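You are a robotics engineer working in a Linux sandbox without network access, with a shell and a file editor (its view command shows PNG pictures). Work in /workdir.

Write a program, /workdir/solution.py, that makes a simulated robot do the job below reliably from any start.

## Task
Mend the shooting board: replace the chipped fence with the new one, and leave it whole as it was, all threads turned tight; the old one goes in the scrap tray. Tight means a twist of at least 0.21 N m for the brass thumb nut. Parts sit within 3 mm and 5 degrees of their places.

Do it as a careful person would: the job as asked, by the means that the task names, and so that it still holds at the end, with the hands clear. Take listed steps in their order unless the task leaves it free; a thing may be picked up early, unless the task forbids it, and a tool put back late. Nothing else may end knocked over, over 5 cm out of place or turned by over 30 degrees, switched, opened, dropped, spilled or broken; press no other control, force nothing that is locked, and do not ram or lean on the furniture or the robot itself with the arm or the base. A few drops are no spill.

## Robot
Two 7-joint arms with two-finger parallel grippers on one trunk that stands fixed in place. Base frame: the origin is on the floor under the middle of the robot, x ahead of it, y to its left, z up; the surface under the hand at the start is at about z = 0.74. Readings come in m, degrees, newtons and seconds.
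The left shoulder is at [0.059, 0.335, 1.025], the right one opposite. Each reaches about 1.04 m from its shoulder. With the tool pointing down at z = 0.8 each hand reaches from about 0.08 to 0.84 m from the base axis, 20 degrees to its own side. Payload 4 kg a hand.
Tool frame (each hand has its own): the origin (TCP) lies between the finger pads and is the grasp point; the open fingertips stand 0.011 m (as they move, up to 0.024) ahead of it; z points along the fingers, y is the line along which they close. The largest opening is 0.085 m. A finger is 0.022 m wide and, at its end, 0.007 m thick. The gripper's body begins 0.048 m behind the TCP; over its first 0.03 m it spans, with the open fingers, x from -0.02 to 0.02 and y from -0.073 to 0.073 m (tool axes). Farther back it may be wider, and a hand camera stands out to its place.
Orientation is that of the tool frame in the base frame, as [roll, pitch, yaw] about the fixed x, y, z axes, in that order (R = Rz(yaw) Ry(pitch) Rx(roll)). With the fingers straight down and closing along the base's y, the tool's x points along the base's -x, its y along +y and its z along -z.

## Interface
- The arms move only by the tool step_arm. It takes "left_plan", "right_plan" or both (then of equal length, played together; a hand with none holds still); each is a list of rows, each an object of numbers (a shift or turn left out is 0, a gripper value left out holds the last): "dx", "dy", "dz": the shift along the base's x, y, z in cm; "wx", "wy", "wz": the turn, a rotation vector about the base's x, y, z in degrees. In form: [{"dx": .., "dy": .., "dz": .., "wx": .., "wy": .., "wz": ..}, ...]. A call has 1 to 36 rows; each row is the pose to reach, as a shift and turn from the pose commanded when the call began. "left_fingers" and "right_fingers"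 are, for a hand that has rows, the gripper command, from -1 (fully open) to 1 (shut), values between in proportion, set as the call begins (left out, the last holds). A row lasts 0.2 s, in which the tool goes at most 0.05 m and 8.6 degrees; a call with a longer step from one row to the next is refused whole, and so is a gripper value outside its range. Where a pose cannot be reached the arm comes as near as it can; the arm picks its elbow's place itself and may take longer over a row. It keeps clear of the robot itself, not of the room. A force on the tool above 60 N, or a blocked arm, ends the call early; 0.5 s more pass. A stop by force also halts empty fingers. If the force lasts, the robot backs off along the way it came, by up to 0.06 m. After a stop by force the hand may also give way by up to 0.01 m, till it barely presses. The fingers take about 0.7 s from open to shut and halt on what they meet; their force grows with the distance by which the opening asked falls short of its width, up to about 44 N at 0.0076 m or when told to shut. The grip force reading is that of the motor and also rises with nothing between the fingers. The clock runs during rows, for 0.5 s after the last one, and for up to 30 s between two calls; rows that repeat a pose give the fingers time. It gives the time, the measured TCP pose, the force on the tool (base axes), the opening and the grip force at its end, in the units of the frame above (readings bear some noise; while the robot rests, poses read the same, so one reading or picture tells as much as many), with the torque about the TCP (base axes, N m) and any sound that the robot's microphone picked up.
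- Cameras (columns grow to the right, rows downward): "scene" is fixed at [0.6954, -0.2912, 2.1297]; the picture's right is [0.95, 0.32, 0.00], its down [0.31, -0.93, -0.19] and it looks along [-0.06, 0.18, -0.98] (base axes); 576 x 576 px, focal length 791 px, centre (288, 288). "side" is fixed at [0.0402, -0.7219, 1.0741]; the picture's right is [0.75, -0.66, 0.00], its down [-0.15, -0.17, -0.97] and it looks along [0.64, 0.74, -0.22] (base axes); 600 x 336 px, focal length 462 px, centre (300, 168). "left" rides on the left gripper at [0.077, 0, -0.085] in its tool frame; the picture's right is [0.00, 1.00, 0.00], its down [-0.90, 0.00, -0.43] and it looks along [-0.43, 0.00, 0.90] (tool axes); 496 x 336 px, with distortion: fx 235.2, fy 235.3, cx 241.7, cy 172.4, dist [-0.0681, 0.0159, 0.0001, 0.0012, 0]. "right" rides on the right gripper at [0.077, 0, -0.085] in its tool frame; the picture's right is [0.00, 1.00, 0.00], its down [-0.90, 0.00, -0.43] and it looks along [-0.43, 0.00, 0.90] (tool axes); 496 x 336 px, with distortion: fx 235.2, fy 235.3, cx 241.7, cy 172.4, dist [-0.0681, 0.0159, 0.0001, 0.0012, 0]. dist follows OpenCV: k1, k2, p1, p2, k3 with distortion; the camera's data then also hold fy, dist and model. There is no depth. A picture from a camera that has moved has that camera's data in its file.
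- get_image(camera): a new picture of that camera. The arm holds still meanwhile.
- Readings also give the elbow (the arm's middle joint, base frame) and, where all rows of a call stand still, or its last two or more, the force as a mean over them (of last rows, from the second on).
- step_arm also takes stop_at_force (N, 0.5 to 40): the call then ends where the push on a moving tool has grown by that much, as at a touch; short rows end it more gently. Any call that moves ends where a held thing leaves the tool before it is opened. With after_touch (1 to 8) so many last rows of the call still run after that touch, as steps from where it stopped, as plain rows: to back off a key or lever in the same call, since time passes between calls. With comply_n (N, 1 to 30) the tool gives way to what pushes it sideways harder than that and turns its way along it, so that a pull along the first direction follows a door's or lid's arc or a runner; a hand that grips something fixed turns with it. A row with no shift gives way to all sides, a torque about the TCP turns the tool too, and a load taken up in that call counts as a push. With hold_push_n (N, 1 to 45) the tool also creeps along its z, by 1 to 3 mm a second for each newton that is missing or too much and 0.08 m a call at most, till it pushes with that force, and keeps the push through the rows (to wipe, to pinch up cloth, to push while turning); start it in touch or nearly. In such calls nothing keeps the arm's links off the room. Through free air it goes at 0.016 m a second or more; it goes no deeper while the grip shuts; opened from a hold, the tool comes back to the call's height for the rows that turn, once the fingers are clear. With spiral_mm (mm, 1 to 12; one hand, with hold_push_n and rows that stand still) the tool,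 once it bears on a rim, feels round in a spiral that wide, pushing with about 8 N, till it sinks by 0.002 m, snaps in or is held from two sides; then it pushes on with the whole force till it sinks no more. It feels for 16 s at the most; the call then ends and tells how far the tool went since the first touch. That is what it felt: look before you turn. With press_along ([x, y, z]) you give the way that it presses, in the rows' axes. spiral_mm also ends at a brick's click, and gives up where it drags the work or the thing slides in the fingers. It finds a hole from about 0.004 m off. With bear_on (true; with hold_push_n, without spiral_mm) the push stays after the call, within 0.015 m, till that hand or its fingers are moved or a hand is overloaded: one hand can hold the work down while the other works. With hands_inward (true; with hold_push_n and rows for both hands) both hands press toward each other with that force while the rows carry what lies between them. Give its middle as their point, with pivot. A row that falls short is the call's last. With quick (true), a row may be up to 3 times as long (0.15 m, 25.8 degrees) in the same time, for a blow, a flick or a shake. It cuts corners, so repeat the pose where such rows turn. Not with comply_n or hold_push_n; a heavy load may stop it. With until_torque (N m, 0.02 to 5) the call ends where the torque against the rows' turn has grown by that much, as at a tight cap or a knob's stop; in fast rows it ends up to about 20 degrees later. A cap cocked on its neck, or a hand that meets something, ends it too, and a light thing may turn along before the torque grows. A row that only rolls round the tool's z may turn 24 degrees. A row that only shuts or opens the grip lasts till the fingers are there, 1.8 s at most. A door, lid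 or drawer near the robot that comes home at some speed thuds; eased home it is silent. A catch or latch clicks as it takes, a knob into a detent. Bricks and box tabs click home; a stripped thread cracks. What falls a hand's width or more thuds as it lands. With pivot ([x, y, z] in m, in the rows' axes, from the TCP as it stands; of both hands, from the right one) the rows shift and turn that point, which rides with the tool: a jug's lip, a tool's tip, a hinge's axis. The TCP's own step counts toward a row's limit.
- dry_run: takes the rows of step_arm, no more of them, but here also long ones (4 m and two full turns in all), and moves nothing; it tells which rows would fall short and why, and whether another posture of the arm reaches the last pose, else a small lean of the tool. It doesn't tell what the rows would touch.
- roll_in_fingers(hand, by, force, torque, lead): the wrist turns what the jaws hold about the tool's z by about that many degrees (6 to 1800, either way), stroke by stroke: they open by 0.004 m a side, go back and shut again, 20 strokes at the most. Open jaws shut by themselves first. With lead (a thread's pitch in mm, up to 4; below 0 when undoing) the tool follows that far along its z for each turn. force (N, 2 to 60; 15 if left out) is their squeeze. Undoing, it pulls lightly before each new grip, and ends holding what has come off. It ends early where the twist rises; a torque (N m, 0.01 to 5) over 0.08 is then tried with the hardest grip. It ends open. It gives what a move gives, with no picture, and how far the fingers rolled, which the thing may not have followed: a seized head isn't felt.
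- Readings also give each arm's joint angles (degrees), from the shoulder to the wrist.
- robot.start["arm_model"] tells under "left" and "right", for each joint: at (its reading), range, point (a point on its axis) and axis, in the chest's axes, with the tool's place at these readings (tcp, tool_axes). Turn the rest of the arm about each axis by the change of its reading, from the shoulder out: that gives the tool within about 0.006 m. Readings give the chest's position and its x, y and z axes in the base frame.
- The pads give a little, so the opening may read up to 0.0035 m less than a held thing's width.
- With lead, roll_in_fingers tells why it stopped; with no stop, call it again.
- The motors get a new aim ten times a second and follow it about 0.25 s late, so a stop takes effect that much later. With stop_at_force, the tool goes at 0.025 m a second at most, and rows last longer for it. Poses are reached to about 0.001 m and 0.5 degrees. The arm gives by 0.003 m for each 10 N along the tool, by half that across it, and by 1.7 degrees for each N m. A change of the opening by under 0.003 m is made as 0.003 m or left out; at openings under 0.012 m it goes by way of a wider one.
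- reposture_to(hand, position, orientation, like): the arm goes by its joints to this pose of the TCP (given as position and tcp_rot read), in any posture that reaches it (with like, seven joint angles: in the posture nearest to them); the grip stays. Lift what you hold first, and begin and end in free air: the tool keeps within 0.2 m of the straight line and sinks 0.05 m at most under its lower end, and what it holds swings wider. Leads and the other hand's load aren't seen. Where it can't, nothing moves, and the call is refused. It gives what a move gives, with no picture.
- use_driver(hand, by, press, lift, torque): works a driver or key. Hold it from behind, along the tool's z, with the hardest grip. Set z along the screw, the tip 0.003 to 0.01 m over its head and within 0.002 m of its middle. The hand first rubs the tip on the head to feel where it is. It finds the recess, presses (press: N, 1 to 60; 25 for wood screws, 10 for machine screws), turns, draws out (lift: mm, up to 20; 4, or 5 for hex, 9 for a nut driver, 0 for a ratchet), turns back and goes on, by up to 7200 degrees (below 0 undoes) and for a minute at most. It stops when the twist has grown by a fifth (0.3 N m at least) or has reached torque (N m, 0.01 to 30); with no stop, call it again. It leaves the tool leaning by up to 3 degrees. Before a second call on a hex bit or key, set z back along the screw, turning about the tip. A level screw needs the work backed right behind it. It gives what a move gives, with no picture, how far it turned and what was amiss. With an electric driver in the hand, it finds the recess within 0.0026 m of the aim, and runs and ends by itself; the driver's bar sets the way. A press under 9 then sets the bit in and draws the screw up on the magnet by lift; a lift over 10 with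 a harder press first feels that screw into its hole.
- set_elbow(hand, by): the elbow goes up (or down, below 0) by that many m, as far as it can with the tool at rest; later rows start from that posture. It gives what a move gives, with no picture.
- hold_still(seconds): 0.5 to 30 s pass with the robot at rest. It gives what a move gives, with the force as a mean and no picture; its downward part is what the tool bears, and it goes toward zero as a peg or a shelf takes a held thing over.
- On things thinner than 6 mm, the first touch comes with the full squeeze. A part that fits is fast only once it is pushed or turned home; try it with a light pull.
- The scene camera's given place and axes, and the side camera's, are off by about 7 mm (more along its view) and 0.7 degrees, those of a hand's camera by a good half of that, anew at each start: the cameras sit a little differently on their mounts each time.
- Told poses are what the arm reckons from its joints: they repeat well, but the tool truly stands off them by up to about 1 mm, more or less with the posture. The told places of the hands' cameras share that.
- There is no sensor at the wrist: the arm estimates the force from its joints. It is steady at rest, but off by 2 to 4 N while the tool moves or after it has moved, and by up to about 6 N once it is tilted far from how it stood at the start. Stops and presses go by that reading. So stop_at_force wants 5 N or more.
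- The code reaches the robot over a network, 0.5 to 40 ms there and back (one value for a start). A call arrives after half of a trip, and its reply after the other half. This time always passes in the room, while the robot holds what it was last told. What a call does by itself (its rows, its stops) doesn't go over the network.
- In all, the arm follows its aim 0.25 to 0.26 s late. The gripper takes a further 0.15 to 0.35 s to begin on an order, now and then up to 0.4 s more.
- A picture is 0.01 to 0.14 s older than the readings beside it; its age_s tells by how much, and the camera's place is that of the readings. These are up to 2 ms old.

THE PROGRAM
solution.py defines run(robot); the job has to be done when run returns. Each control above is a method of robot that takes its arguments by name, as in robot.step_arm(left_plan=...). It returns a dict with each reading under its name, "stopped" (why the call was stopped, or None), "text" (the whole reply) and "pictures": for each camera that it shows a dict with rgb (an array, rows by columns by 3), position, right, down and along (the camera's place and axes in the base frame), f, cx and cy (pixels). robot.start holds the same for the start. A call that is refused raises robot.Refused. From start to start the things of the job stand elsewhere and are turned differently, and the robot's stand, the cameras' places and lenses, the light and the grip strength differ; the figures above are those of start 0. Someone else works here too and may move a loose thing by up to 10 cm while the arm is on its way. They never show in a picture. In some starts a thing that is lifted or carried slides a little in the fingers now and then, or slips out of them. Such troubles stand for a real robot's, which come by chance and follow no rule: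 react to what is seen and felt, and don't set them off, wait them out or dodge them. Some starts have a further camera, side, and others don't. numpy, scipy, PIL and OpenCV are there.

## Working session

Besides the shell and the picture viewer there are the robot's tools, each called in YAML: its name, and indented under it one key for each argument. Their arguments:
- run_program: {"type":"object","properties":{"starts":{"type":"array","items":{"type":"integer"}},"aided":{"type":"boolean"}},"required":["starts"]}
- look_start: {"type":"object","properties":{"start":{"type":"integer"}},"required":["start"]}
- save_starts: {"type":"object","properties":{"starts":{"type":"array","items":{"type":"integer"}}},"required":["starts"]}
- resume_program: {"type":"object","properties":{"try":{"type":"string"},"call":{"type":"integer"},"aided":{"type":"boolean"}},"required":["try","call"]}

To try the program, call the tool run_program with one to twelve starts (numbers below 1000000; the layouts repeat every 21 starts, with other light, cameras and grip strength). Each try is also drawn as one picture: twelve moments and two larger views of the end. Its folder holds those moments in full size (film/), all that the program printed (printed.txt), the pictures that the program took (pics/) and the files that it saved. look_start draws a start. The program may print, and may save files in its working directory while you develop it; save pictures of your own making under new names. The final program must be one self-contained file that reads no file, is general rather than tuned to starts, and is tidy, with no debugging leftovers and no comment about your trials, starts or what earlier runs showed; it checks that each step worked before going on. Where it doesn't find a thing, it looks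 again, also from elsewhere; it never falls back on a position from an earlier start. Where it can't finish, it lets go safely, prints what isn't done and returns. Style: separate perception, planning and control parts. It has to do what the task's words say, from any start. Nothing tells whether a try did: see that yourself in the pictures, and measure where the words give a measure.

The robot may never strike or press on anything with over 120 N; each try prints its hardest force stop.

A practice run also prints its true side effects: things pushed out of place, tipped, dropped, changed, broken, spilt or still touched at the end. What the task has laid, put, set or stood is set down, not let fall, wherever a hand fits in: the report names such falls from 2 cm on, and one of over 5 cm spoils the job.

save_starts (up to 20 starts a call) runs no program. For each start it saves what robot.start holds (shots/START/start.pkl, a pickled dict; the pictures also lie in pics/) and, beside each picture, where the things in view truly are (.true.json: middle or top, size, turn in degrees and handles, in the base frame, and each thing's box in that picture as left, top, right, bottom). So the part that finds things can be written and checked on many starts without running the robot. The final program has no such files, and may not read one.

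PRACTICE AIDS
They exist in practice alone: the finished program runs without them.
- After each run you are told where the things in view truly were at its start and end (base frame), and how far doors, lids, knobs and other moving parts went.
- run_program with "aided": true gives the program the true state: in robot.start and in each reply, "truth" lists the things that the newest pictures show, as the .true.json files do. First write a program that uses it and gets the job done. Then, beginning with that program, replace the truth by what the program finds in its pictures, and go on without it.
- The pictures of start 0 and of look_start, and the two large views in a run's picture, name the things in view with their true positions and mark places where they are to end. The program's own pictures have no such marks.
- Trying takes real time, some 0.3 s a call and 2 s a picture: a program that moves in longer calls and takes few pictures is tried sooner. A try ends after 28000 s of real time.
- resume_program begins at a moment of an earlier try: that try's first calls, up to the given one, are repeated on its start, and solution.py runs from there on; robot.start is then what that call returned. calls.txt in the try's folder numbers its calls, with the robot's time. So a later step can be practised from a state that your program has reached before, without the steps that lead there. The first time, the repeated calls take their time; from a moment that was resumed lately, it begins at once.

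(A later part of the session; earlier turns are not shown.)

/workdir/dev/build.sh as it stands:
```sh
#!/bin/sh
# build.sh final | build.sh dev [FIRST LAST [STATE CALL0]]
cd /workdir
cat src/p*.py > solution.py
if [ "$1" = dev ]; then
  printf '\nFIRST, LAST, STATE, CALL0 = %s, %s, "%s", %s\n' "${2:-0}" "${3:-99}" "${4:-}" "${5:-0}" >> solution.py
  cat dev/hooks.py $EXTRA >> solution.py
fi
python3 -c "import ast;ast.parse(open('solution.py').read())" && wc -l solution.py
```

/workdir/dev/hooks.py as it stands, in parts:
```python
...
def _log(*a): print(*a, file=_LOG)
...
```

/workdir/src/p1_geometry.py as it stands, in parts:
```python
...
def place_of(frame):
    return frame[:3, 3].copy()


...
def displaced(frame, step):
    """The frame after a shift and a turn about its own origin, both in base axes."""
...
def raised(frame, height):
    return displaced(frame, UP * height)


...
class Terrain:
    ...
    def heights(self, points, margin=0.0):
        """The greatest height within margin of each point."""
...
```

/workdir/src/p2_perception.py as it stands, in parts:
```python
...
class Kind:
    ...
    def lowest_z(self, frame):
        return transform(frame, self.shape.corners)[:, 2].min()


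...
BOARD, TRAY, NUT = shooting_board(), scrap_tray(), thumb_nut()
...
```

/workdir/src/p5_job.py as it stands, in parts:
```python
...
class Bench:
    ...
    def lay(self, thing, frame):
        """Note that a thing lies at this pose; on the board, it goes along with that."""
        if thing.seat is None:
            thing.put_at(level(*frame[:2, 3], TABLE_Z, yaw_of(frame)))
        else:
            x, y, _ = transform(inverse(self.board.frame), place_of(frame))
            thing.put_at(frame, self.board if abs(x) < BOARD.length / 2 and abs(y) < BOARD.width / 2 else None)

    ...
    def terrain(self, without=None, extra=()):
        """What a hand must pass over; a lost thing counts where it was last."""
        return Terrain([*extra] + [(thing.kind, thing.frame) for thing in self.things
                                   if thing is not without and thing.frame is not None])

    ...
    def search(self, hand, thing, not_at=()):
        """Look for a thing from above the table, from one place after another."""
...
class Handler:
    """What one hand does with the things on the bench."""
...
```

```bash
cd /workdir; cat src/p4_control.py; head -n 250 src/p5_job.py
```

```text
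# ======================================================================================================
# Control
# ======================================================================================================

class Trouble(Exception):
    """A step did not work; a fresh attempt may."""


class FellShort(Trouble):
    """A hand did not get to the end of its way."""


class Hand:
    """One arm with its gripper and camera. frame is the measured tool pose, aim the commanded one.

    surroundings(thing) gives the terrain without that thing.
    """

    ROW_KEYS = ("dx", "dy", "dz", "wx", "wy", "wz")
    FULL_OPENING = 0.085
    BERTH = 0.016

    def __init__(self, robot, name, surroundings):
        self.robot, self.name, self.surroundings = robot, name, surroundings
        self.arm = Arm(robot.start, name)
        self._read(robot.start)
        self.aim = self.frame
        self.mount, self.calibrated, self.table_tone = np.eye(4), False, None
        self.load, self.width = None, 0.0

    def _read(self, reply):
        def reading(key):
            return reply[f"{self.name}_{key}"]

        self.frame = pose(reading("position"), Rotation.from_euler("xyz", reading("tcp_rot"), degrees=True))
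        self.opening, self.joints = reading("opening"), np.array(reading("joint angles"))
        self.force, self.torque = np.array(reading("force")), np.array(reading("ft_torque"))

    def look(self):
        picture = self.robot.get_image(camera=self.name)["pictures"][self.name]
        view = View(picture, self.mount, self.frame, self.opening, self.table_tone)
        self.table_tone = view.table_tone
        return view

    def holds(self):
        return self.opening > self.width - 0.004

    def presses(self):
        return np.linalg.norm(self.force) > 8

    def wrist_is_over(self):
        """Whether the wrist has swung into its mirror posture, in which the last joint has little room."""
        return self.joints[5] < 0

    def lag(self):
        """How far the tool stays above where it was sent."""
        return self.frame[2, 3] - self.aim[2, 3]

    def relaxed(self):
        """The commanded pose, moved sideways to where the tool is."""
        return displaced(self.aim, difference(self.frame, self.aim)[:3] * (1, 1, 0))

    def follow(self, path, opening=None, **options):
        """Run along a path of tool poses. Returns False if the move ended early or fell short."""
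        if opening is not None:
            options[f"{self.name}_fingers"] = float(np.clip(1 - 2 * opening / self.FULL_OPENING, -1, 1))
        finished = True
        while path and finished:
            part, path = path[:36], path[36:]
            rows = [dict(zip(self.ROW_KEYS, map(float, difference(frame, self.aim) * np.repeat([100, 1], 3))))
                    for frame in part]
            reply = self.robot.step_arm(**{f"{self.name}_plan": rows}, **options)
            self._read(reply)
            finished = not reply["stopped"] and is_near(self.frame, part[-1], 0.008, 5)
            held_back = not reply["stopped"] and self.presses()
            self.aim = part[-1] if finished or held_back else self._stop_on([self.aim] + part)
        if self.load is not None and not self.holds():
            dropped, self.load = self.load, None
            dropped.lose()
            raise Trouble(f"the {dropped.kind.name} left the fingers")
        return finished

    def _stop_on(self, path):
        """After a stop the commanded pose lies on the path, as far along as the tool got."""
        def distance(frame):
            return np.linalg.norm(difference(frame, self.frame) * np.repeat([1, 0.001], 3))

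        end = min(range(len(path)), key=lambda index: distance(path[index]))
        nearby = [displaced(path[end], difference(neighbour, path[end]) * share)
                  for neighbour in path[max(end - 1, 0):end + 2] for share in np.linspace(0, 1, 21)]
        nearest = min(nearby, key=distance)
        return nearest if distance(nearest) < 0.003 else self.frame

    def move(self, goal, step=0.04, **options):
        return self.follow(straight_path(self.aim, goal, step) + [goal], **options)

    def set_fingers(self, opening):
        self.follow([self.aim], opening)

    def back_off(self, distance):
        self.move(self.aim @ pose((0, 0, -distance)), step=0.015)

    def _clearing(self, opening=None):
        """A function that tells how far a tool pose must rise for the hand and its load to pass over things.

        A long load gets more room, since an end of it may dip.
        """
        terrain, load = self.surroundings(self.load), self.load
        bodies = [(hand_points(self.opening, opening or self.opening), self.BERTH)]
        if load is not None:
            bodies.append((transform(load.local, load.kind.shape.points), self.BERTH + 0.1 * load.kind.length))
        return lambda tool: max(terrain.rise_for(transform(tool, points), self.BERTH) + room for points, room in bodies)

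    def above(self, tool, opening=None):
        """The tool pose, raised if need be so that the hand and its load are clear of everything."""
        return raised(tool, max(0.0, self._clearing(opening)(tool)))

    def travel(self, goal, opening=None):
        """Go as near above goal as is clear, over everything between, turning the way the last joint allows.

        A load is carried low, so that it cannot fall far; the empty hand goes high on all but short ways.
        In the free air at the end, aim is set right by the measured pose.
        """
        by_joint = self.arm.azimuth(self.aim) + self.arm.roll_sign * self.joints[6]
        heading = by_joint + wrap(heading_of(self.aim) - by_joint)
        swing = self.arm.azimuth(goal) + self.arm.twist(goal) - heading
        rise_for, goal, loaded = self._clearing(opening), self.above(goal, opening), self.load is not None
        line = straight_path(self.aim, goal, 0.02 if loaded else 0.04, swing=swing)
        stations = [self.aim, *map(self.arm.within_reach, line[:-1]), goal]
        needs = np.array([tool[2, 3] + rise_for(tool) for tool in stations])
        if not loaded and np.linalg.norm(difference(goal, self.aim)[:2]) > 0.05:
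            needs = np.maximum(needs, CLEAR_Z + fingertip(0))
        path = arched_path(stations, needs, sag=loaded)
        if not self.follow(path + straight_path(path[-1], goal, 0.02), opening) or self.presses():
            if self.presses():
                self.move(displaced(self.frame, 0.025 * self.force / np.linalg.norm(self.force)), step=0.01)
            raise FellShort(f"the {self.name} hand did not get to where it was sent")
        self.aim = displaced(goal, difference(self.frame, goal) * (0.5 if is_near(self.frame, goal, 0.003, 2) else 1))

    def unwind(self, goal, joints):
        """Rise well clear of the table and go to goal by the joints, into the posture nearest to these angles."""
        self.move(raised(self.aim, goal[2, 3] - self.aim[2, 3]))
        if self.frame[2, 3] < CLEAR_Z + 0.08:
            raise FellShort(f"the {self.name} hand cannot rise")
        orientation = Rotation.from_matrix(goal[:3, :3]).as_euler("xyz", degrees=True)
        self._read(self.robot.reposture_to(hand=self.name, position=place_of(goal).tolist(),
                                           orientation=orientation.tolist(), like=list(joints)))
        self.aim = self.frame

    def grip(self, width, span=0.0):
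        """Close the fingers; tells whether something this wide, or as wide as span at most, is between them."""
        self.width = width
        self.set_fingers(0.0)
        return self.holds() and self.opening < max(width, span) + 0.003

    def release(self):
        """Open the fingers a little; what they held then lies where it is."""
        if self.load is not None:
            self.load.put_at(self.load.frame)
            self.load = None
        self.set_fingers(max(self.width, self.opening) + 0.011)

    def ease_down(self, depth):
        """Go down in small steps so that nothing is pressed hard. Returns False if the way is blocked."""
        floor = self.aim[2, 3] - depth
        while self.aim[2, 3] > floor + 1e-6:
            self.follow([raised(self.aim, -min(0.0015, self.aim[2, 3] - floor))])
            if self.lag() > 0.0017:
                return False
        return True

    def touch_down(self, floor):
        """Go down, to the pose floor at most, until the hand is borne up; tells whether it is.

        The force reading alone can stop the hand in mid-air, so the touch is proved by small steps.
        """
        self.move(floor, step=0.003, stop_at_force=6)
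        return not self.ease_down(self.aim[2, 3] - floor[2, 3] + 0.003)

    def feel_round(self, radius):
        """Move in a spiral while pressing lightly, until the load sinks; tells whether it did."""
        height, path = self.frame[2, 3], spiral_path(raised(self.aim, self.lag() - 0.0027), radius)
        for index in range(0, len(path), 5):
            self.follow(path[index:index + 5])
            if self.frame[2, 3] < height - 0.001:
                self.follow([self.relaxed()])
                return True
        return False

    def comes_up(self):
        """Pull gently; tells whether the load follows. If it does not, the pull is taken off again."""
        start, height = self.aim, self.frame[2, 3]
        self.move(raised(start, 0.004 + self.lag()), step=0.002)
        if self.frame[2, 3] - height > 0.002:
            return True
        self.move(start)
        return False


# ======================================================================================================
# The job
# ======================================================================================================

THREAD_TURN = 2160.0    # from a tight nut to one that lies loose on its stud's tip
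THREAD = THREAD_TURN / 360 * PITCH
TIGHT_TWIST = 0.30      # N m, as read; well above the 0.21 asked for
PARKING_X = 0.38        # an idle hand waits this far ahead, in line with its shoulder
PARKING_JOINTS = (0.0, 17.0, 0.0, 93.0, 0.0, 85.0, 0.0)
ATTEMPTS = 10


class Thing:
    """A thing and where it is believed to be: on the table, or carried by the board or by a hand."""

    def __init__(self, kind, seat=None):
        self.kind, self.seat = kind, seat
        self.carrier, self.local, self.lost, self.fitted = None, None, True, False

    @property
    def frame(self):
        """The pose; None until the thing or what carries it has been seen."""
        if self.carrier is None:
            return self.local
        return None if self.carrier.frame is None else self.carrier.frame @ self.local

    def put_at(self, frame, carrier=None):
        self.carrier, self.lost, self.fitted = carrier, False, False
        self.local = frame if carrier is None else inverse(carrier.frame) @ frame

    def lose(self):
        self.put_at(self.frame)
        self.lost = True


class Bench:
    """The things of the job, and the looking that keeps track of them."""

    LOOKOUTS = ((0.52, -0.05), (0.50, -0.33), (0.33, -0.10), (0.52, 0.12), (0.33, -0.38), (0.60, -0.20), (0.33, 0.15))

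    def __init__(self, robot):
        self.robot = robot
        x, y = STUD_LINE
        bar_z = BOARD_TOP + OLD_FENCE.height
        self.board, self.tray = Thing(BOARD), Thing(TRAY)
        self.old, self.new = Thing(OLD_FENCE, pose((x, y, BOARD_TOP))), Thing(NEW_FENCE, pose((x, y, BOARD_TOP)))
        self.bar = Thing(BAR, pose((x, y, bar_z)))
        self.nuts = [Thing(NUT, pose((x + side * STUD_SPAN / 2, y, bar_z + BAR.height))) for side in (-1, 1)]
        self.things = [self.board, self.tray, self.old, self.new, self.bar, *self.nuts]
        for part in (self.old, self.bar, *self.nuts):
            self.seat(part)

    def seat(self, part, height=0.0):
        part.carrier, part.local, part.lost, part.fitted = self.board, raised(part.seat, height), False, True

    def lay(self, thing, frame):
        """Note that a thing lies at this pose; on the board, it goes along with that."""
        if thing.seat is None:
            thing.put_at(level(*frame[:2, 3], TABLE_Z, yaw_of(frame)))
        else:
            x, y, _ = transform(inverse(self.board.frame), place_of(frame))
            thing.put_at(frame, self.board if abs(x) < BOARD.length / 2 and abs(y) < BOARD.width / 2 else None)

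    def others(self, thing):
        """Everything else whose place is known, as (kind, pose) pairs."""
        return [(other.kind, other.frame) for other in self.things if other is not thing and not other.lost
                and not (other.carrier is self.board and self.board.lost)]

    def terrain(self, without=None, extra=()):
        """What a hand must pass over; a lost thing counts where it was last."""
        return Terrain([*extra] + [(thing.kind, thing.frame) for thing in self.things
                                   if thing is not without and thing.frame is not None])

    def is_in_tray(self, part):
        corners = transform(inverse(self.tray.frame) @ part.frame, part.kind.shape.corners)
        return not part.lost and (np.abs(corners) < (TRAY.length / 2, TRAY.width / 2, 0.05)).all() \
            and abs(wrap(tilt_of(part.frame), 90)) < 4

    def is_in_the_way(self, part):
        """Whether a part lies where the fence, or the fingers that hold it, must go."""
        x, y, _ = transform(inverse(self.board.frame @ self.new.seat) @ part.frame, part.kind.shape.points).T
        return ((np.abs(x) < NEW_FENCE.length / 2 + 0.01) & (np.abs(y) < 0.036)).any()

    def loose_nut_beside(self, part):
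        ground = Terrain([(part.kind, part.frame)])
        return next((nut for nut in self.nuts if nut is not part and not nut.lost and not nut.fitted
                     and ground.heights([place_of(nut.frame)], 0.05)[0] > TABLE_Z), None)

    def see_board(self, view):
        """Bring the board's pose up to date; tells whether it is where it was."""
        self.lay(self.board, self.board.frame)
        fit = fit_pose(view, BOARD, self.board.frame, (0.004, 0.004, 0.001, 0.25, 0.25, 2), self.others(self.board))
        if fit.good:
            self.board.put_at(fit.frame)
        return fit.good

    def is_seen_at(self, view, thing, frame, slack):
        """Whether a thing, whose ends may be hidden, is at this pose."""
        fit = fit_pose(view, thing.kind, frame, (0.001, slack, 0.002, 0.5, 1, 1), self.others(thing),
                       reaches=(7, 5, 3, 2, 2))
        return fit.lengthwise_support > 0.65 and fit.colour > 0.5 and is_near(fit.frame, frame, slack, 4)

    def see_back_in_seat(self, view, thing):
        """Note if a block has slid down the studs into its seat; tells whether it has."""
        if thing not in (self.old, self.bar, self.new) or self.board.lost or thing is self.new and self.old.fitted:
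            return False
        seated = self.is_seen_at(view, thing, self.board.frame @ thing.seat, 0.003)
        if seated:
            self.seat(thing)
        return seated

    def see_lying(self, view, thing):
        """Bring the pose of a loose thing up to date; tells whether it is in the picture."""
        if self.see_back_in_seat(view, thing):
            return True
        kind, others = thing.kind, self.others(thing)
        fit = settled(view, kind, fit_pose(view, kind, thing.frame, (0.004, 0.004, 0.003, 0.5, 0.5, 2), others), others)
        if fit.support < 0.85 or fit.colour < 0.7:
            fit = best_fit([fit, discover(view, kind, others, [thing.frame])])
        if fit.good:
            self.lay(thing, fit.frame)
        return fit.good

    def see_load(self, view, hand):
        """Measure how the held thing lies in the fingers, where it may have slid or tipped; tells whether it could."""
        part = hand.load
        spread, reaches = (0.002, 0.002, 0.003, 0.4, 0.5, 1), (6, 4, 3, 2, 2)
        fit = fit_pose(view, part.kind, part.frame, spread, reaches=reaches)
        if fit.support < 0.85:
            slid = best_fit(fit_pose(view, part.kind, raised(part.frame, rise), spread, reaches=reaches)
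                            for rise in (0.004, -0.004, -0.008, -0.012))
            fit = slid if slid.support > fit.support + 0.05 else fit
        if fit.support < 0.7:
            guesses = [part.frame @ pose((x, 0, z)) @ spin("y", pitch)
                       for x in (0, -0.008, 0.008) for z in (0, -0.008) for pitch in (0, -10, 10, -25, 25)]
            tipped = best_fit(fit_pose(view, part.kind, guess, (0.006, 0.002, 0.004, 0.5, 6, 1)) for guess in guesses)
            fit = tipped if tipped.support > fit.support + 0.15 else fit
        if fit.good:
            part.put_at(fit.frame, hand)
        return fit.good

    def search(self, hand, thing, not_at=()):
        """Look for a thing from above the table, from one place after another."""
        thing.lost = True
        for view in self._overviews(hand, thing):
            if self.see_back_in_seat(view, thing):
                return
            fit = discover(view, thing.kind, self.others(thing))
            if fit.support > 0.68 and fit.colour > 0.65 and fit.spill < 0.5 \
                    and all(np.linalg.norm(fit.frame[:2, 3] - frame[:2, 3]) > 0.03 for frame in not_at):
                self.lay(thing, fit.frame)
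                return
        raise Trouble(f"the {thing.kind.name} is nowhere to be seen")

    def _overviews(self, hand, thing):
        tools = [tool_pose((x, y, TABLE_Z + 0.33), 0, 25) for x, y in self.LOOKOUTS]
        if thing.local is not None:
            x, y = thing.frame[:2, 3]
            tools.sort(key=lambda tool: np.hypot(tool[0, 3] + 0.08 - x, tool[1, 3] - y))
            if thing.seat is not None:
                tools.insert(0, hand.arm.viewpoint(NUT, level(x, y, TABLE_Z + 0.04), 0.16))
        for tool in tools:
            if tool is not None and hand.arm.reaches(tool):
                with contextlib.suppress(FellShort):
                    hand.travel(tool, hand.FULL_OPENING)
                yield hand.look()
        yield View(self.robot.get_image(camera="scene")["pictures"]["scene"])


class Handler:
    """What one hand does with the things on the bench."""

    def __init__(self, robot, name, bench):
        self.bench, self.hand = bench, Hand(robot, name, bench.terrain)
        self.arm, self.side = self.hand.arm, np.sign(self.hand.arm.shoulder[1])
        self.snags, self.bad_spots = [], []

    # ---- Looking ------------------------------------------------------------------------------------

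    def park(self):
        """Send the empty hand out of the way, with the arm in a posture that leaves every joint room."""
        hand, goal = self.hand, tool_pose((PARKING_X, self.arm.shoulder[1], TABLE_Z + 0.28), 0, -15)
        with contextlib.suppress(FellShort):
            hand.travel(goal, Hand.FULL_OPENING)
        if not is_near(hand.frame, goal, 0.01) or np.abs(hand.joints - PARKING_JOINTS).max() > 35:
            with contextlib.suppress(FellShort, hand.robot.Refused):
                hand.unwind(goal, PARKING_JOINTS)

    def calibrate(self):
        """Find how the hand's camera sits by looking at the board from three sides."""
        hand, bench, board, views = self.hand, self.bench, self.bench.board, []
        if board.lost:
            bench.search(hand, board)
        hand.mount = np.eye(4)
        for swing in (-100, 0, 100):
            eye = board.frame @ pose((-0.02, self.side * 0.04, 0))
            tool = level(*eye[:2, 3], TABLE_Z, self.arm.azimuth(eye) + swing) @ tool_pose((-0.075, 0, 0.135), 0)
            while not self.arm.reaches(tool):
                tool = displaced(tool, 0.01 * (self.arm.shoulder - place_of(tool)) * (1, 1, 0))
            hand.travel(tool)
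            views.append(hand.look())
        for offset in (0.007, 0.003):
            guesses = [displaced(board.frame, (x * offset, y * offset, 0)) for x in (-1, 0, 1) for y in (-1, 0, 1)]
            fits = [best_fit(fit_pose(view, BOARD, guess, (0.008, 0.008, 0.005, 0.8, 0.8, 3), bench.others(board))
                             for guess in guesses) for view in views]
            mount, frame, misfit = calibrate_mount(views, fits)
            board.put_at(frame)
            for view in views:
                view.camera = view.told @ mount
        if misfit > 2.5 or sum(fit.good for fit in fits) < 2:
            board.lose()
            raise Trouble("the views of the board do not agree")
        hand.mount, hand.calibrated = mount, True

    def find(self, thing):
        """Bring the open hand close over a thing, looking until it is seen where it was expected."""
        hand, bench, not_at = self.hand, self.bench, []
        for _ in range(6):
            if bench.board.lost:
                bench.search(hand, bench.board)
            searched = thing.lost
            if searched:
                bench.search(hand, thing, not_at)
            expected = thing.frame
            viewpoint = self.arm.viewpoint(thing.kind, expected, max(0.055, thing.kind.width))
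            if viewpoint is None:
                thing.lose()
                raise Trouble(f"the {thing.kind.name} is out of reach")
            opening = min(thing.kind.width + 0.026, Hand.FULL_OPENING)
            hand.travel(viewpoint, opening)
            if hand.wrist_is_over():
                self.park()
                hand.travel(viewpoint, opening)
            view = hand.look()
            if thing.fitted:
                bench.board.lost = not bench.see_board(view)
                if not bench.board.lost:
                    return
            elif not bench.see_lying(view, thing):
                not_at += [expected] * searched
                thing.lose()
            elif np.linalg.norm(transform(thing.frame, thing.kind.middle)
                                - transform(expected, thing.kind.middle)) < 0.012:
                return
        raise Trouble(f"the {thing.kind.name} does not stay in one place")

    # ---- Taking and putting down --------------------------------------------------------------------
```

```bash
cd /workdir; tail -n +251 src/p5_job.py
```

```text
    def grasps(self, part):
        """The ways to take a part, handiest first, less those that the hand has failed to get into."""
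        return sorted((grasp for grasp in grasps(self.arm, part.kind, part.frame, self.bench.terrain(part))
                       if not any(is_near(grasp.tool, snag, 0.012, 15) for snag in self.snags)),
                      key=lambda grasp: grasp.awkwardness)

    def reach_down(self, tool, opening):
        """Come down on a tool pose from above, feeling for anything in the way."""
        hand = self.hand
        self.snags.append(tool)
        hand.travel(tool, opening)
        if not hand.move(tool, step=0.005, stop_at_force=10) and hand.frame[2, 3] > tool[2, 3] + 0.002:
            hand.move(raised(hand.aim, 0.03))
            raise Trouble("the fingers met something on their way down")
        self.snags.pop()

    def take(self, part, grasp):
        hand = self.hand
        self.reach_down(grasp.tool, grasp.opening)
        if not hand.grip(grasp.width, grasp.span):
            hand.set_fingers(grasp.opening)
            hand.back_off(0.03)
            raise Trouble(f"the fingers did not close on the {part.kind.name}")
        askew = hand.opening > grasp.width + 0.003
        local = inverse(hand.frame) @ (part.frame if askew else grasp.tool @ inverse(grasp.grip))
        local[1, 3] -= transform(local, part.kind.middle)[1]
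        if part.kind is NUT and is_near(part.frame, self.bench.board.frame @ part.seat, 0.012) and not hand.comes_up():
            hand.release()
            hand.back_off(0.03)
            self.bench.seat(part, THREAD)
            raise Trouble("the nut is on its thread")
        part.put_at(hand.frame @ local, hand)
        hand.load, self.snags = part, []
        self.lift()
        if askew:
            raise Trouble(f"the {part.kind.name} is held by its corners")

    def lift(self):
        """Raise the load straight up until it is seen to be clear of everything near it."""
        hand, part = self.hand, self.hand.load
        start = raised(hand.relaxed(), max(0.0, hand.lag()))
        hand.follow([start])
        for extra in (0, 0.01, 0.01):
            if not hand.move(hand.above(raised(hand.aim, extra)), step=0.005, stop_at_force=12):
                hand.move(start, step=0.005, stop_at_force=15)
                hand.release()
                hand.back_off(0.03)
                raise Trouble(f"the {part.kind.name} sticks")
            if self.bench.see_load(hand.look(), hand) and hand.above(hand.aim)[2, 3] < hand.aim[2, 3] + 0.005:
                return

    def pick(self, part, goal, suits=lambda grasp: True):
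        """Take a part in a suitable grasp with which it can be put at goal, first setting it right if need be."""
        for _ in range(6):
            self.find(part)
            terrain = self.bench.terrain(part)
            for grasp in self.grasps(part) if tilt_of(part.frame) < 12 else ():
                if abs(grasp.grip[0, 3]) < 0.035 and suits(grasp) \
                        and tool_to_place(self.arm, part.kind, goal, grasp.grip, grasp.width, terrain) is not None:
                    self.take(part, grasp)
                    return
            before_board = transform(self.bench.board.frame, (-0.24, self.side * 0.1, 0))
            self.set_right(part, place_of(part.frame) if part.kind is NUT else before_board)
        raise Trouble(f"the {part.kind.name} cannot be taken")

    def spots_for(self, part, wish):
        bench = self.bench
        reserved = [(NEW_FENCE, bench.board.frame @ bench.new.seat)] + self.bad_spots
        other_hand = (PARKING_X, -self.arm.shoulder[1])
        return (spot for spot in free_spots(part.kind, bench.terrain(part, reserved), bench.board.frame, wish)
                if np.linalg.norm(spot[:2, 3] - other_hand) > 0.27)

    def placement(self, part, grips, spots):
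        """The best way to set a part on a spot with one of these (grip, width) pairs: its index and the tool pose."""
        terrain = self.bench.terrain(part)
        for attitude, spot in itertools.product(better_attitudes(part.kind, part.frame), spots):
            frame = part.kind.resting(*place_of(spot), spin("z", yaw_of(spot)) @ attitude)
            for index, (grip, width) in enumerate(grips):
                tool = tool_to_place(self.arm, part.kind, frame, grip, width, terrain)
                if tool is not None:
                    return index, tool
        return None, None

    def set_right(self, part, wish):
        """Bring a part that lies badly one step nearer to lying the right way up, in the open near a point."""
        terrain, options, spots = self.bench.terrain(part), self.grasps(part), self.spots_for(part, wish)
        if part.kind is NUT:
            spots = turning_spots(self.arm, terrain, spots)
        index, tool = self.placement(part, [(grasp.grip, grasp.width) for grasp in options],
                                     itertools.islice(spots, 4))
        if tool is not None:
            self.take(part, options[index])
            self.put(tool @ inverse(options[index].grip))
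            return
        self.snags, plan = [], drag_for(self.arm, part.kind, part.frame, terrain)
        neighbour = self.bench.loose_nut_beside(part)
        if plan is not None:
            self.drag(part, *plan)
        elif neighbour is not None and part.kind is not NUT:
            self.find(neighbour)
            self.set_right(neighbour, transform(self.bench.board.frame, (0.03, 0.1, 0)))
        else:
            raise Trouble(f"there is no getting at the {part.kind.name}")

    def drag(self, part, tool, shift):
        """Draw a part along with the shut fingertips on its top."""
        hand = self.hand
        hand.set_fingers(0.0)
        hand.travel(tool)
        hand.touch_down(raised(tool, -0.015))
        hand.move(raised(hand.aim, hand.lag() - 0.002))
        hand.move(displaced(hand.aim, shift), step=0.004)
        hand.move(raised(hand.aim, 0.03))
        self.bench.lay(part, displaced(part.frame, shift))

    def tool_for(self, frame):
        """The tool pose that puts the load at this pose, or at one that looks the same."""
        hand = self.hand
        kind, grip, terrain = hand.load.kind, inverse(hand.load.local), self.bench.terrain(hand.load)
        tools = (tool_to_place(self.arm, kind, frame, grip, hand.width, terrain, gap) for gap in (0.002, 0.008))
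        return next((tool for tool in tools if tool is not None), self.arm.handiest(kind, frame, grip) @ grip)

    def carry_over(self, frame):
        """Bring the load over this pose, allowing for how it has slid in the fingers. Returns the last view."""
        hand = self.hand
        for _ in range(3):
            goal = self.tool_for(frame)
            hand.travel(goal)
            view = hand.look()
            if self.bench.see_load(view, hand) and is_near(self.tool_for(frame), goal, 0.003, 2):
                break
        return view

    def set_down(self, frame):
        """Lower the load from over this pose until it touches, let go and come away."""
        hand, part, goal = self.hand, self.hand.load, self.tool_for(frame)
        if not hand.touch_down(raised(goal, -0.008)) or hand.frame[2, 3] > goal[2, 3] + 0.009:
            self.bad_spots.append((part.kind, frame))
            hand.move(raised(hand.aim, 0.02), step=0.01)
            raise Trouble(f"the {part.kind.name} did not come to rest where it should")
        placed = goal @ part.local
        hand.move(raised(hand.aim, hand.lag() - 0.0005))
        hand.release()
        self.bench.lay(part, placed)
        hand.back_off(0.055)
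        if not self.bench.see_lying(hand.look(), part):
            part.lose()

    def put(self, frame):
        """Bring the load to this pose and leave it there. A place that the hand does not get to is not tried again."""
        try:
            self.carry_over(frame)
        except FellShort:
            self.bad_spots.append((self.hand.load.kind, frame))
            raise
        self.set_down(frame)

    def lay_aside(self, wish):
        """Set the load down on the free spot nearest to a point."""
        hand, part = self.hand, self.hand.load
        _, tool = self.placement(part, [(inverse(part.local), hand.width)],
                                 itertools.islice(self.spots_for(part, wish), 150))
        if tool is None:
            raise Trouble(f"there is no room for the {part.kind.name}")
        self.put(tool @ part.local)

    def empty(self):
        """Lay aside what is still held; if that keeps failing, lower it until it touches and let go there."""
        hand = self.hand
        for _ in range(3):
            if hand.load is None:
                return
            with contextlib.suppress(Trouble):
                self.lift()
                self.lay_aside(place_of(hand.frame))
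        part = hand.load
        if part is not None:
            hand.touch_down(raised(hand.aim, TABLE_Z - part.kind.lowest_z(part.frame)))
            hand.release()
            part.lose()
            hand.back_off(0.055)

    # ---- Onto the studs -----------------------------------------------------------------------------

    def line_up(self, seat, height):
        """Hold the load over its seat with its underside at this height above the board's underside."""
        hand, bench, station = self.hand, self.bench, raised(seat, height - seat[2, 3])
        for _ in range(8):
            view = hand.look()
            if not bench.see_load(view, hand):
                raise Trouble(f"the {hand.load.kind.name} cannot be made out in the fingers")
            if not bench.see_board(view):
                self.lift()
                raise Trouble("the board has moved")
            error = difference(self.tool_for(bench.board.frame @ station), hand.frame)
            if np.linalg.norm(error[:2]) > 0.01:
                return False
            if np.linalg.norm(error[:2]) < 0.0004 and abs(error[2]) < 0.002 and np.abs(error[3:]).max() < 0.5:
                break
            hand.move(displaced(hand.aim, error), step=0.005, stop_at_force=8)
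        return True

    def slide_on(self, seat):
        """Bring the load down over the stud or studs until it rests on its seat."""
        hand, part, board = self.hand, self.hand.load, self.bench.board

        def height():
            return (inverse(board.frame) @ part.frame)[2, 3]

        for radius in (0.0012, 0.0018, 0.0018, 0.0025, 0.003):
            hand.travel(self.tool_for(board.frame @ seat))
            if not self.line_up(seat, STUD_TOP + 0.003):
                continue
            for _ in range(6):
                hand.ease_down(height() - seat[2, 3] + 0.004)
                if height() < seat[2, 3] + 0.002:
                    return
                if hand.feel_round(radius if height() > STUD_TOP - 0.002 else 0.0009):
                    continue
                if height() > STUD_TOP - 0.002:
                    break
                hand.move(raised(hand.aim, hand.lag() + 0.002))
                if not self.line_up(seat, height()):
                    break
            self.lift()
        raise Trouble(f"the {part.kind.name} does not go over the studs")

    def check_seated(self, parts):
        """Make sure in a picture that these parts sit in their places."""
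        bench, view = self.bench, self.hand.look()
        if not bench.see_board(view):
            bench.board.lost = True
            raise Trouble("the board has moved")
        for part in parts:
            if not bench.is_seen_at(view, part, part.frame, 0.003):
                raise Trouble(f"the {part.kind.name} does not sit in its place")

    # ---- Threads ------------------------------------------------------------------------------------

    def strokes_for(self, nut):
        strokes = self.arm.strokes_for(self.bench.board.frame @ nut.seat)
        if strokes is None:
            raise Trouble("the stud is out of reach")
        return strokes

    def reach_round(self, nut):
        """Put the open fingers round a nut on its stud."""
        self.find(nut)
        _, grip, _ = self.strokes_for(nut)
        self.reach_down(level(*place_of(nut.frame), self.arm.azimuth(nut.frame)) @ grip, NUT.width + 0.014)

    def swing_to(self, nut, grip, twist):
        """With the open fingers round a nut, turn the hand to this twist and close on it again."""
        hand, frame = self.hand, level(*place_of(nut.frame), self.arm.azimuth(nut.frame))
        now = wrap(heading_of(hand.aim) - yaw_of(frame))
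        start = frame @ spin("z", now) @ grip
        path = [] if is_near(start, hand.aim, 0.01, 4) else straight_path(hand.aim, start, 0.005, 5)
        path += screw_path(start, frame[:2, 3], twist - now, turn_step=20)
        if not hand.follow(path, quick=True) or not hand.grip(NUT.width):
            hand.release()
            hand.back_off(0.03)
            raise Trouble("the fingers did not close on the nut")

    def turn(self, nut, angle, **options):
        """Turn the gripped nut, following its thread up or down. Returns the angle turned."""
        hand, board = self.hand, self.bench.board
        height, start, centre = nut.local[2, 3] - nut.seat[2, 3], hand.frame, nut.frame[:2, 3]

        def height_after(turned):
            return np.clip(height + turned / 360 * PITCH, 0, THREAD)

        if not hand.follow(screw_path(hand.relaxed(), centre, angle, height_after(angle) - height), **options):
            angle = angle / 2 + wrap(heading_of(hand.aim) - heading_of(start) - angle / 2)
        elif abs(angle) > 80:    # the stud makes the hand turn about its true place
            board.local = displaced(board.local, np.append(0.6 * (pivot_of(start, hand.frame, angle) - centre), 0))
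        self.bench.seat(nut, height_after(angle))
        return angle

    def unscrew(self, nut):
        """Undo a nut stroke by stroke and lift it off."""
        hand = self.hand
        self.reach_round(nut)
        _, grip, swing = self.strokes_for(nut)
        for _ in range(int(1.5 * THREAD_TURN / (2 * swing))):
            self.swing_to(nut, grip, -swing)
            at_tip = nut.local[2, 3] - nut.seat[2, 3] > (THREAD_TURN - swing) / 360 * PITCH
            self.turn(nut, swing if at_tip else 2 * swing)
            if at_tip:
                loose = inverse(hand.frame) @ level(*place_of(nut.frame), heading_of(hand.frame))
                if hand.comes_up():
                    nut.put_at(hand.frame @ loose, hand)
                    hand.load = nut
                    self.lift()
                    return
                self.turn(nut, swing)
            hand.release()
        raise Trouble("the nut does not come off")

    def start_thread(self, nut):
        """Put the held nut on its stud's tip and turn it until a pull shows that the thread has caught."""
        hand, swing = self.hand, min(self.strokes_for(nut)[2], 70)
        for _ in range(4):
            self.slide_on(raised(nut.seat, THREAD))
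            hand.move(raised(hand.aim, hand.lag() - 0.001))
            hand.follow(screw_path(hand.aim, nut.frame[:2, 3], -swing, -swing / 360 * PITCH))
            if not hand.comes_up():
                hand.release()
                self.bench.seat(nut, THREAD - swing / 360 * PITCH)
                return
            self.lift()
        raise Trouble("the thread does not catch")

    def tighten(self, nut):
        """Run a nut down stroke by stroke until the twist it holds is measured to be tight."""
        hand, (_, grip, swing) = self.hand, self.strokes_for(nut)
        for _ in range(int(1.5 * THREAD_TURN / (2 * swing)) + 4):
            self.swing_to(nut, grip, swing)
            room = 2 * swing
            if (nut.local[2, 3] - nut.seat[2, 3]) / PITCH * 360 - 180 > room:
                self.turn(nut, -room)
                hand.release()
                continue
            twists = []
            room += self.turn(nut, 16 - room, until_torque=0.35)
            while room >= 4 and len(twists) < 10 and (len(twists) < 3 or np.mean(twists[-3:]) < TIGHT_TWIST + 0.05):
                room += self.turn(nut, -4)
                twists.append(hand.torque[2])
            loaded = hand.torque[2]
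            hand.release()
            if loaded - hand.torque[2] > TIGHT_TWIST:
                self.bench.seat(nut)
                return
        raise Trouble("the nut does not get tight")


class Job:
    """The steps of the repair. Each can be begun afresh after a Trouble."""

    def __init__(self, robot):
        self.robot, self.bench = robot, Bench(robot)
        self.right, self.left = Handler(robot, "right", self.bench), Handler(robot, "left", self.bench)

    def steps(self):
        bench = self.bench
        near, far = bench.nuts
        return [("find the board, the scrap tray and the new fence", self.survey),
                ("take off the near nut", lambda: self.take_off(near, (-0.01, 0.0))),
                ("take off the far nut", lambda: self.take_off(far, (0.06, 0.0))),
                ("take off the clamping bar", lambda: self.take_off(bench.bar, (0.03, -0.136))),
                ("take off the chipped fence", lambda: self.take_off(bench.old, (0.03, 0.07))),
                ("lay the chipped fence in the scrap tray", self.scrap),
                ("fit the new fence", lambda: self.fit_block(bench.new)),
                ("fit the clamping bar", lambda: self.fit_block(bench.bar)),
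                ("screw on and tighten the far nut", lambda: self.fit_nut(far)),
                ("screw on and tighten the near nut", lambda: self.fit_nut(near)),
                ("check the mended board", self.inspect)]

    def survey(self):
        self.left.park()
        self.right.park()
        if not self.right.hand.calibrated:
            self.right.calibrate()
        for thing in (self.bench.tray, self.bench.new):
            if thing.lost:
                self.bench.search(self.right.hand, thing)

    def take_off(self, part, aside):
        """Take a part off the studs and lay it on the deck, near a point given in the board's frame."""
        right, bench = self.right, self.bench
        if part.lost:
            right.find(part)
        if part.kind is NUT and part.fitted:
            right.unscrew(part)
        elif bench.is_in_the_way(part) or part is bench.old and part.frame[1, 3] < bench.board.frame[1, 3] - 0.07:
            right.pick(part, bench.board.frame @ pose((*aside, BOARD_TOP + 0.02)))
        else:
            return
        right.lay_aside(transform(bench.board.frame, (*aside, 0)))

    def scrap(self):
        left, bench = self.left, self.bench
        self.right.park()
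        if not left.hand.calibrated:
            left.calibrate()
        left.find(bench.tray)
        left.find(bench.old)
        if bench.is_in_tray(bench.old):
            return
        floor = raised(bench.tray.frame, TRAY_FLOOR)
        left.pick(bench.old, floor)
        for place in (bench.old.frame, floor):    # held askew, it cannot fall into the gap beside the tray
            left.hand.travel(left.arm.within_reach(left.tool_for(level(*place_of(place), yaw_of(floor) - 45))))
        if not bench.is_seen_at(left.carry_over(floor), bench.tray, bench.tray.frame, 0.008):
            raise Trouble("the scrap tray has been moved")
        left.set_down(floor)
        if not bench.is_in_tray(bench.old):
            raise Trouble("the chipped fence is not in the tray")

    def fit_block(self, part):
        right, bench = self.right, self.bench
        self.left.park()
        right.pick(part, bench.board.frame @ part.seat)
        right.slide_on(part.seat)
        right.hand.release()
        bench.seat(part)
        right.hand.back_off(0.06)
        right.check_seated([part])

    def fit_nut(self, nut):
        right = self.right
        if nut.fitted:
            right.reach_round(nut)
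        else:
            lean = right.strokes_for(nut)[0]
            right.pick(nut, self.bench.board.frame @ nut.seat, lambda grasp: lean <= grasp.lean <= 25)
            right.start_thread(nut)
        right.tighten(nut)
        right.hand.back_off(0.04)

    def inspect(self):
        right, bench = self.right, self.bench
        right.find(bench.bar)
        right.hand.travel(right.arm.viewpoint(BAR, bench.bar.frame, 0.09), Hand.FULL_OPENING)
        right.check_seated([bench.bar, *bench.nuts])

    def recover(self):
        """Lay down what is still held and bring both arms back to rest."""
        for handler in (self.left, self.right):
            handler.empty()
            handler.park()

    def attempt(self, step):
        """Do a step, beginning afresh with empty hands after a trouble; tells whether it got done."""
        for failures in range(ATTEMPTS):
            try:
                if failures:
                    self.recover()
                step()
                return True
            except (Trouble, self.robot.Refused) as trouble:
                print(f"Trouble: {trouble}.")
        return False

    def run(self):
        steps = self.steps()
        while steps and self.attempt(steps[0][1]):
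            steps.pop(0)
        self.attempt(self.recover)
        print("Not done: " + "; ".join(name for name, _ in steps) + "." if steps else "The board is mended.")


def run(robot):
    Job(robot).run()
```

```bash
cd /workdir; cat dev/hooks.py; echo ------; cat dev/x_inject.py; echo ------; cat dev/sum.sh; ls runs | tail -15; ls runs/$(ls runs | tail -1) | head -20
```

```text
# ---------------- development hooks ----------------
import pickle, sys, time as _time, traceback
_LOG = open('log.txt', 'w', buffering=1)
def _log(*a): print(*a, file=_LOG)
def _r(v, n=1): return np.round(np.asarray(v, float), n).tolist()
_MM = np.repeat([1e3, 1], 3)
class _Rec:
    def __init__(s, robot):
        s._robot = robot; s.start = robot.start; s.Refused = robot.Refused; s.n = CALL0; s.last = robot.start; s.truth = []; s.job = None
    def step_arm(s, **kw):
        s.n += 1
        o = s._robot.step_arm(**kw); s.last = o; return o
    def reposture_to(s, **kw):
        s.n += 1
        o = s._robot.reposture_to(**kw); s.last = o; _log(f'{s.n:4d} REPOSTURE', o['text'][:150].replace('\n', ' '), o[kw['hand'] + '_joint angles']); return o
    def get_image(s, **kw):
        s.n += 1
        o = s._robot.get_image(**kw); s.truth = o.get('truth', [])
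        pickle.dump((o, s.last, _state(s.job)), open(f'p{s.n:04d}_{kw["camera"]}.pkl', 'wb'))
        _log(f'{s.n:4d} PIC', kw['camera'], ' '.join(f"{t['name'].split()[-1] if 'fence' not in t['name'] else t['name'][:3]}{_r(np.array(t['centre'])*1e3,0)}/{t['yaw']:.0f}/{t['tilt']}".replace('.0','').replace(' ','') for t in s.truth if 'centre' in t and 'leaf' not in t['name']))
        return o
def _state(job):
    H = (job.left.hand, job.right.hand)
    car = {id(job.bench.board): 'board', id(H[0]): 'left', id(H[1]): 'right'}
    return dict(things=[(car.get(id(t.carrier)), t.local, t.lost, t.fitted) for t in job.bench.things],
                hands={h.name: (h.aim, h.mount, h.calibrated, None if h.load is None else job.bench.things.index(h.load), h.width) for h in H})
def _restore(job, st):
    car = {'board': job.bench.board, 'left': job.left.hand, 'right': job.right.hand, None: None}
    for t, (c, l, lost, fitted) in zip(job.bench.things, st['things']): t.carrier, t.local, t.lost, t.fitted = car[c], l, lost, fitted
    for h in (job.left.hand, job.right.hand):
        h.aim, h.mount, h.calibrated, i, h.width = st['hands'][h.name]; h.load = None if i is None else job.bench.things[i]
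_follow = Hand.follow
def _f(self, path, opening=None, **o):
    who = '<'.join(f.name for f in traceback.extract_stack()[-2:-5:-1])
    try: return _follow(self, path, opening, **o)
    finally:
        R = self.robot; L = R.last; h = self.name
        _log(f"{R.n:4d} {L['time']:.0f}s {h[0]} {who} n{len(path)} p{_r(place_of(self.frame)*1e3)} h{heading_of(self.frame):.0f} e{_r(difference(self.frame, self.aim)*_MM)} F{_r(self.force)} Tz{self.torque[2]} o{self.opening*1e3:.1f}/{L[h+'_gripper_force']:.0f} q{[int(q) for q in L[h+'_joint angles']]}".replace(', ', ','), L.get('heard') or '', (L['stopped'] or '')[:110])
Hand.follow = _f
_fit = fit_pose
def fit_pose(view, kind, guess, spread, others=(), **k):
    F = _fit(view, kind, guess, spread, others, **k)
    who = traceback.extract_stack()[-2].name
    if not who.startswith('<') and who != 'discover':
        _log(f"       fit {who} {_fs(kind, F)} d{_r(difference(F.frame, guess)*_MM)}".replace(', ', ','))
    return F
def _fs(kind, F):
    if F.frame is None: return kind.name + ' none'
    return f"{kind.name} s{F.support:.2f} c{F.colour:.2f}/{F.spill:.2f} m{_r(transform(F.frame, UP*kind.height/2)*1e3)} y{yaw_of(F.frame):.1f} t{tilt_of(F.frame):.0f}".replace(', ', ',')
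_disc = discover
def discover(view, kind, others, *a):
    t = _time.time(); F = _disc(view, kind, others, *(() if globals().get("NOHINT") else a)); _log(f"       discover {_fs(kind, F)} {_time.time()-t:.1f}s"); return F
_cal = calibrate_mount
def calibrate_mount(*a):
    m, b, mis = _cal(*a); _log('       mount', _r(difference(m, np.eye(4))*_MM, 2), _r(place_of(b)*1e3), round(yaw_of(b), 2), 'misfit', round(mis, 1)); return m, b, mis
_attempt = Job.attempt
def _a(self, step):
    R = self.robot
    def wrapped():
        pickle.dump(_state(self), open(f'state{R.n:04d}.pkl', 'wb'))
        name = next((n for n, s in self._steps if s == step), 'other')
        _log(f'==== {name} at call {R.n} t={R.last["time"]:.0f} real={_time.time()-_T0:.0f}')
        try: return step()
        except Exception as e: _log('!!!!', repr(e)); raise
    return _attempt(self, wrapped)
Job.attempt = _a
_T0 = _time.time()
def run(robot):
    R = _Rec(robot); job = R.job = Job(R)
    if STATE: _restore(job, pickle.load(open(STATE, 'rb')) if 'state' in STATE else pickle.load(open(STATE, 'rb'))[2])
    job._steps = job.steps()[FIRST:LAST]
    job.steps = lambda: list(job._steps)
    (globals().get('special') or Job.run)(job)
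    print('sim', R.last['time'], 'calls', R.n, 'real', round(_time.time() - _T0))
------

import zlib
_INJ = {}
_f2 = Hand.follow
def _inject(self, path, opening=None, **o):
    R = self.robot
    if 'rng' not in _INJ: _INJ['rng'] = np.random.default_rng(zlib.crc32(R.start['pictures']['scene']['rgb'].tobytes()))
    rng = _INJ['rng']
    who = [f.name for f in traceback.extract_stack()[-2:-5:-1]]
    if self.load is not None and (who[0] == 'travel' and len(path) > 3 and rng.random() < 0.42 or who[:2] == ['move', 'lift'] and rng.random() < 0.08) and _INJ.get(id(self.load), 0) < 3:
        _INJ[id(self.load)] = _INJ.get(id(self.load), 0) + 1
        k = int(rng.integers(1, len(path))) if len(path) > 1 else 1
        load = self.load
        if k > 1 and not _f2(self, path[:k - 1], **o): return False
        _log('#### injected drop of', load.kind.name, who)
        self.load = None
        _f2(self, path[k - 1:k + 2], self.width + 0.02)
        load.lose()
        raise Trouble('INJECTED ' + load.kind.name)
    return _f2(self, path, opening, **o)
Hand.follow = _inject
------
#!/bin/sh
# sum.sh RUNPREFIX: troubles per start, with step and call
for d in /workdir/runs/$1_*; do
  echo "$(basename $d): $(awk '/^====/{step=$0; sub(/^==== /,"",step); sub(/ at call.*/,"",step)} $1 ~ /^[0-9]+$/{n=$1} /^!!!!/{t=$0; sub(/^!!!! /,"",t); printf "[%s @%s %s] ", step, n, t}' $d/log.txt | sed "s/Trouble//g; s/screw on and tighten/tighten/g; s/the //g")"
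done
031_start109
031_start110
031_start111
032_start62
032_start63
032_start64
032_start65
032_start66
032_start67
032_start68
032_start69
032_start70
032_start71
032_start72
032_start73
calls.txt
film
film.png
log.txt
p0004_right.pkl
p0006_right.pkl
p0008_right.pkl
p0010_right.pkl
p0012_right.pkl
p0014_right.pkl
p0016_right.pkl
p0061_right.pkl
p0068_right.pkl
p0070_right.pkl
p0072_right.pkl
p0074_right.pkl
p0076_right.pkl
p0078_right.pkl
p0080_right.pkl
p0082_right.pkl
```

```bash
cd /workdir; grep -h "Trouble" runs/*/printed.txt | sed 's/^.*Trouble/Trouble/' | sort | uniq -c | sort -rn | head -50
```

```text
    127 Trouble: INJECTED thumb nut.
     71 Trouble: INJECTED chipped fence.
     56 Trouble: INJECTED clamping bar.
     53 Trouble: the left hand did not get to where it was sent.
     40 Trouble: the right hand did not get to where it was sent.
     34 Trouble: the thumb nut is nowhere to be seen.
     32 Trouble: the views of the board do not agree.
     29 Trouble: there is no room for the thumb nut.
     29 Trouble: INJECTED new fence.
     24 Trouble: the thumb nut left the fingers.
     14 Trouble: there is no getting at the clamping bar.
     14 Trouble: there is no getting at the chipped fence.
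     11 Trouble: the fingers did not close on the nut.
     10 Trouble: the fingers did not close on the chipped fence.
     10 Trouble: the clamping bar left the fingers.
      8 Trouble: there is no room for the chipped fence.
      8 Trouble: the thumb nut is out of reach.
      8 Trouble: the clamping bar does not sit in its place.
      7 Trouble: the thumb nut cannot be taken.
      7 Trouble: the chipped fence left the fingers.
      6 Trouble: the thumb nut sticks.
      6 Trouble: the chipped fence did not come to rest where it should.
      5 Trouble: the clamping bar cannot be taken.
      4 Trouble: the fingers met something on their way down.
      3 Trouble: the new fence left the fingers.
      3 Trouble: the fingers met something above the thumb nut.
      3 Trouble: the chipped fence is held by its corners.
      2 Trouble: the fingers did not close on the thumb nut.
      2 Trouble: the fingers did not close on the new fence.
      2 Trouble: the clamping bar is nowhere to be seen.
      1 Trouble: the thumb nut did not come to rest where it should.
      1 Trouble: the new fence cannot be made out in the fingers.
      1 Trouble: the board is not where it was seen.
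```

```bash
cd /workdir; ls runs/031_start100; cat runs/031_start100/printed.txt; tail -5 runs/031_start100/calls.txt | cut -c1-200; for d in runs/0*; do [ -f $d/log.txt ] && python3 - "$d" <<'E'
import sys,re
d=sys.argv[1]
L=open(d+'/log.txt').read().split('\n')
first=None;second=None;step=''
for l in L:
    if l.startswith('===='): step=l
    m=re.search(r'(discover|fit see_lying) new fence s(\S+) c\S+ m\[([^\]]+)\] y(\S+)',l)
    if m and float(m[2])>0.7:
        p=[float(x) for x in m[3].split(',')]
        if first is None and 'find the board' in step: first=p+[float(m[4])]
        elif second is None and 'fit the new' in step: second=p+[float(m[4])]
if first and second:
    dd=((first[0]-second[0])**2+(first[1]-second[1])**2)**.5
    if dd>10: print(d,first,second,round(dd))
E
done
```

```text
calls.txt
film
film.png
pics
printed.txt
solution.py
Trouble: the thumb nut left the fingers.
The board is mended.
546 965.8 s get_image
547 966.9 s step_arm
548 969.7 s step_arm
549 970.6 s step_arm
550 975.1 s reposture_to
runs/022_start24 [745.2, -284.1, 749.6, 157.0] [724.7, -263.2, 751.9, 157.7] 29
runs/022_start27 [621.7, -373.6, 752.1, 122.5] [648.3, -385.7, 751.5, 120.6] 29
runs/025_start45 [742.9, -284.8, 755.3, 157.1] [744.6, -300.7, 752.4, 157.0] 16
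runs/026_start56 [562.4, -388.8, 750.4, 100.0] [595.0, -388.4, 753.0, 102.9] 33
```

```bash
cd /workdir; cat > dev/x_shift.py <<'E'

import zlib
_SH = {}
def _rng(R):
    if 'rng' not in _SH: _SH['rng'] = np.random.default_rng(zlib.crc32(R.start['pictures']['scene']['rgb'].tobytes()))
    return _SH['rng']
def _shift(handler, thing, why):
    rng = _rng(handler.hand.robot)
    if thing.lost or _SH.get(id(thing), 0) >= 2: return
    _SH[id(thing)] = _SH.get(id(thing), 0) + 1
    a, d = rng.uniform(0, 2 * np.pi), rng.uniform(0.02, 0.10)
    turn = rng.uniform(-20, 20) if thing.kind is not BOARD else rng.uniform(-5, 5)
    frame = displaced(thing.frame, np.array([d * np.cos(a), d * np.sin(a), 0, 0, 0, turn]))
    if thing.seat is not None:
        z = handler.bench.terrain(thing).heights([place_of(frame)])[0]
        frame = raised(frame, z - thing.kind.lowest_z(frame))
    _log('#### shifted belief of', thing.kind.name, why, round(d * 1e3), round(np.degrees(a)), round(turn))
    print('shifted', thing.kind.name, why, round(d * 1e3))
    handler.bench.lay(thing, frame)
_find = Handler.find
def _find2(self, thing):
    rng = _rng(self.hand.robot)
    if not thing.fitted and rng.random() < 0.5: _shift(self, thing, 'before find')
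    elif thing.fitted and rng.random() < 0.12: _shift(self, self.bench.board, 'before find')
    return _find(self, thing)
Handler.find = _find2
E
EXTRA=dev/x_shift.py dev/build.sh dev
```

```text
1893 solution.py
```

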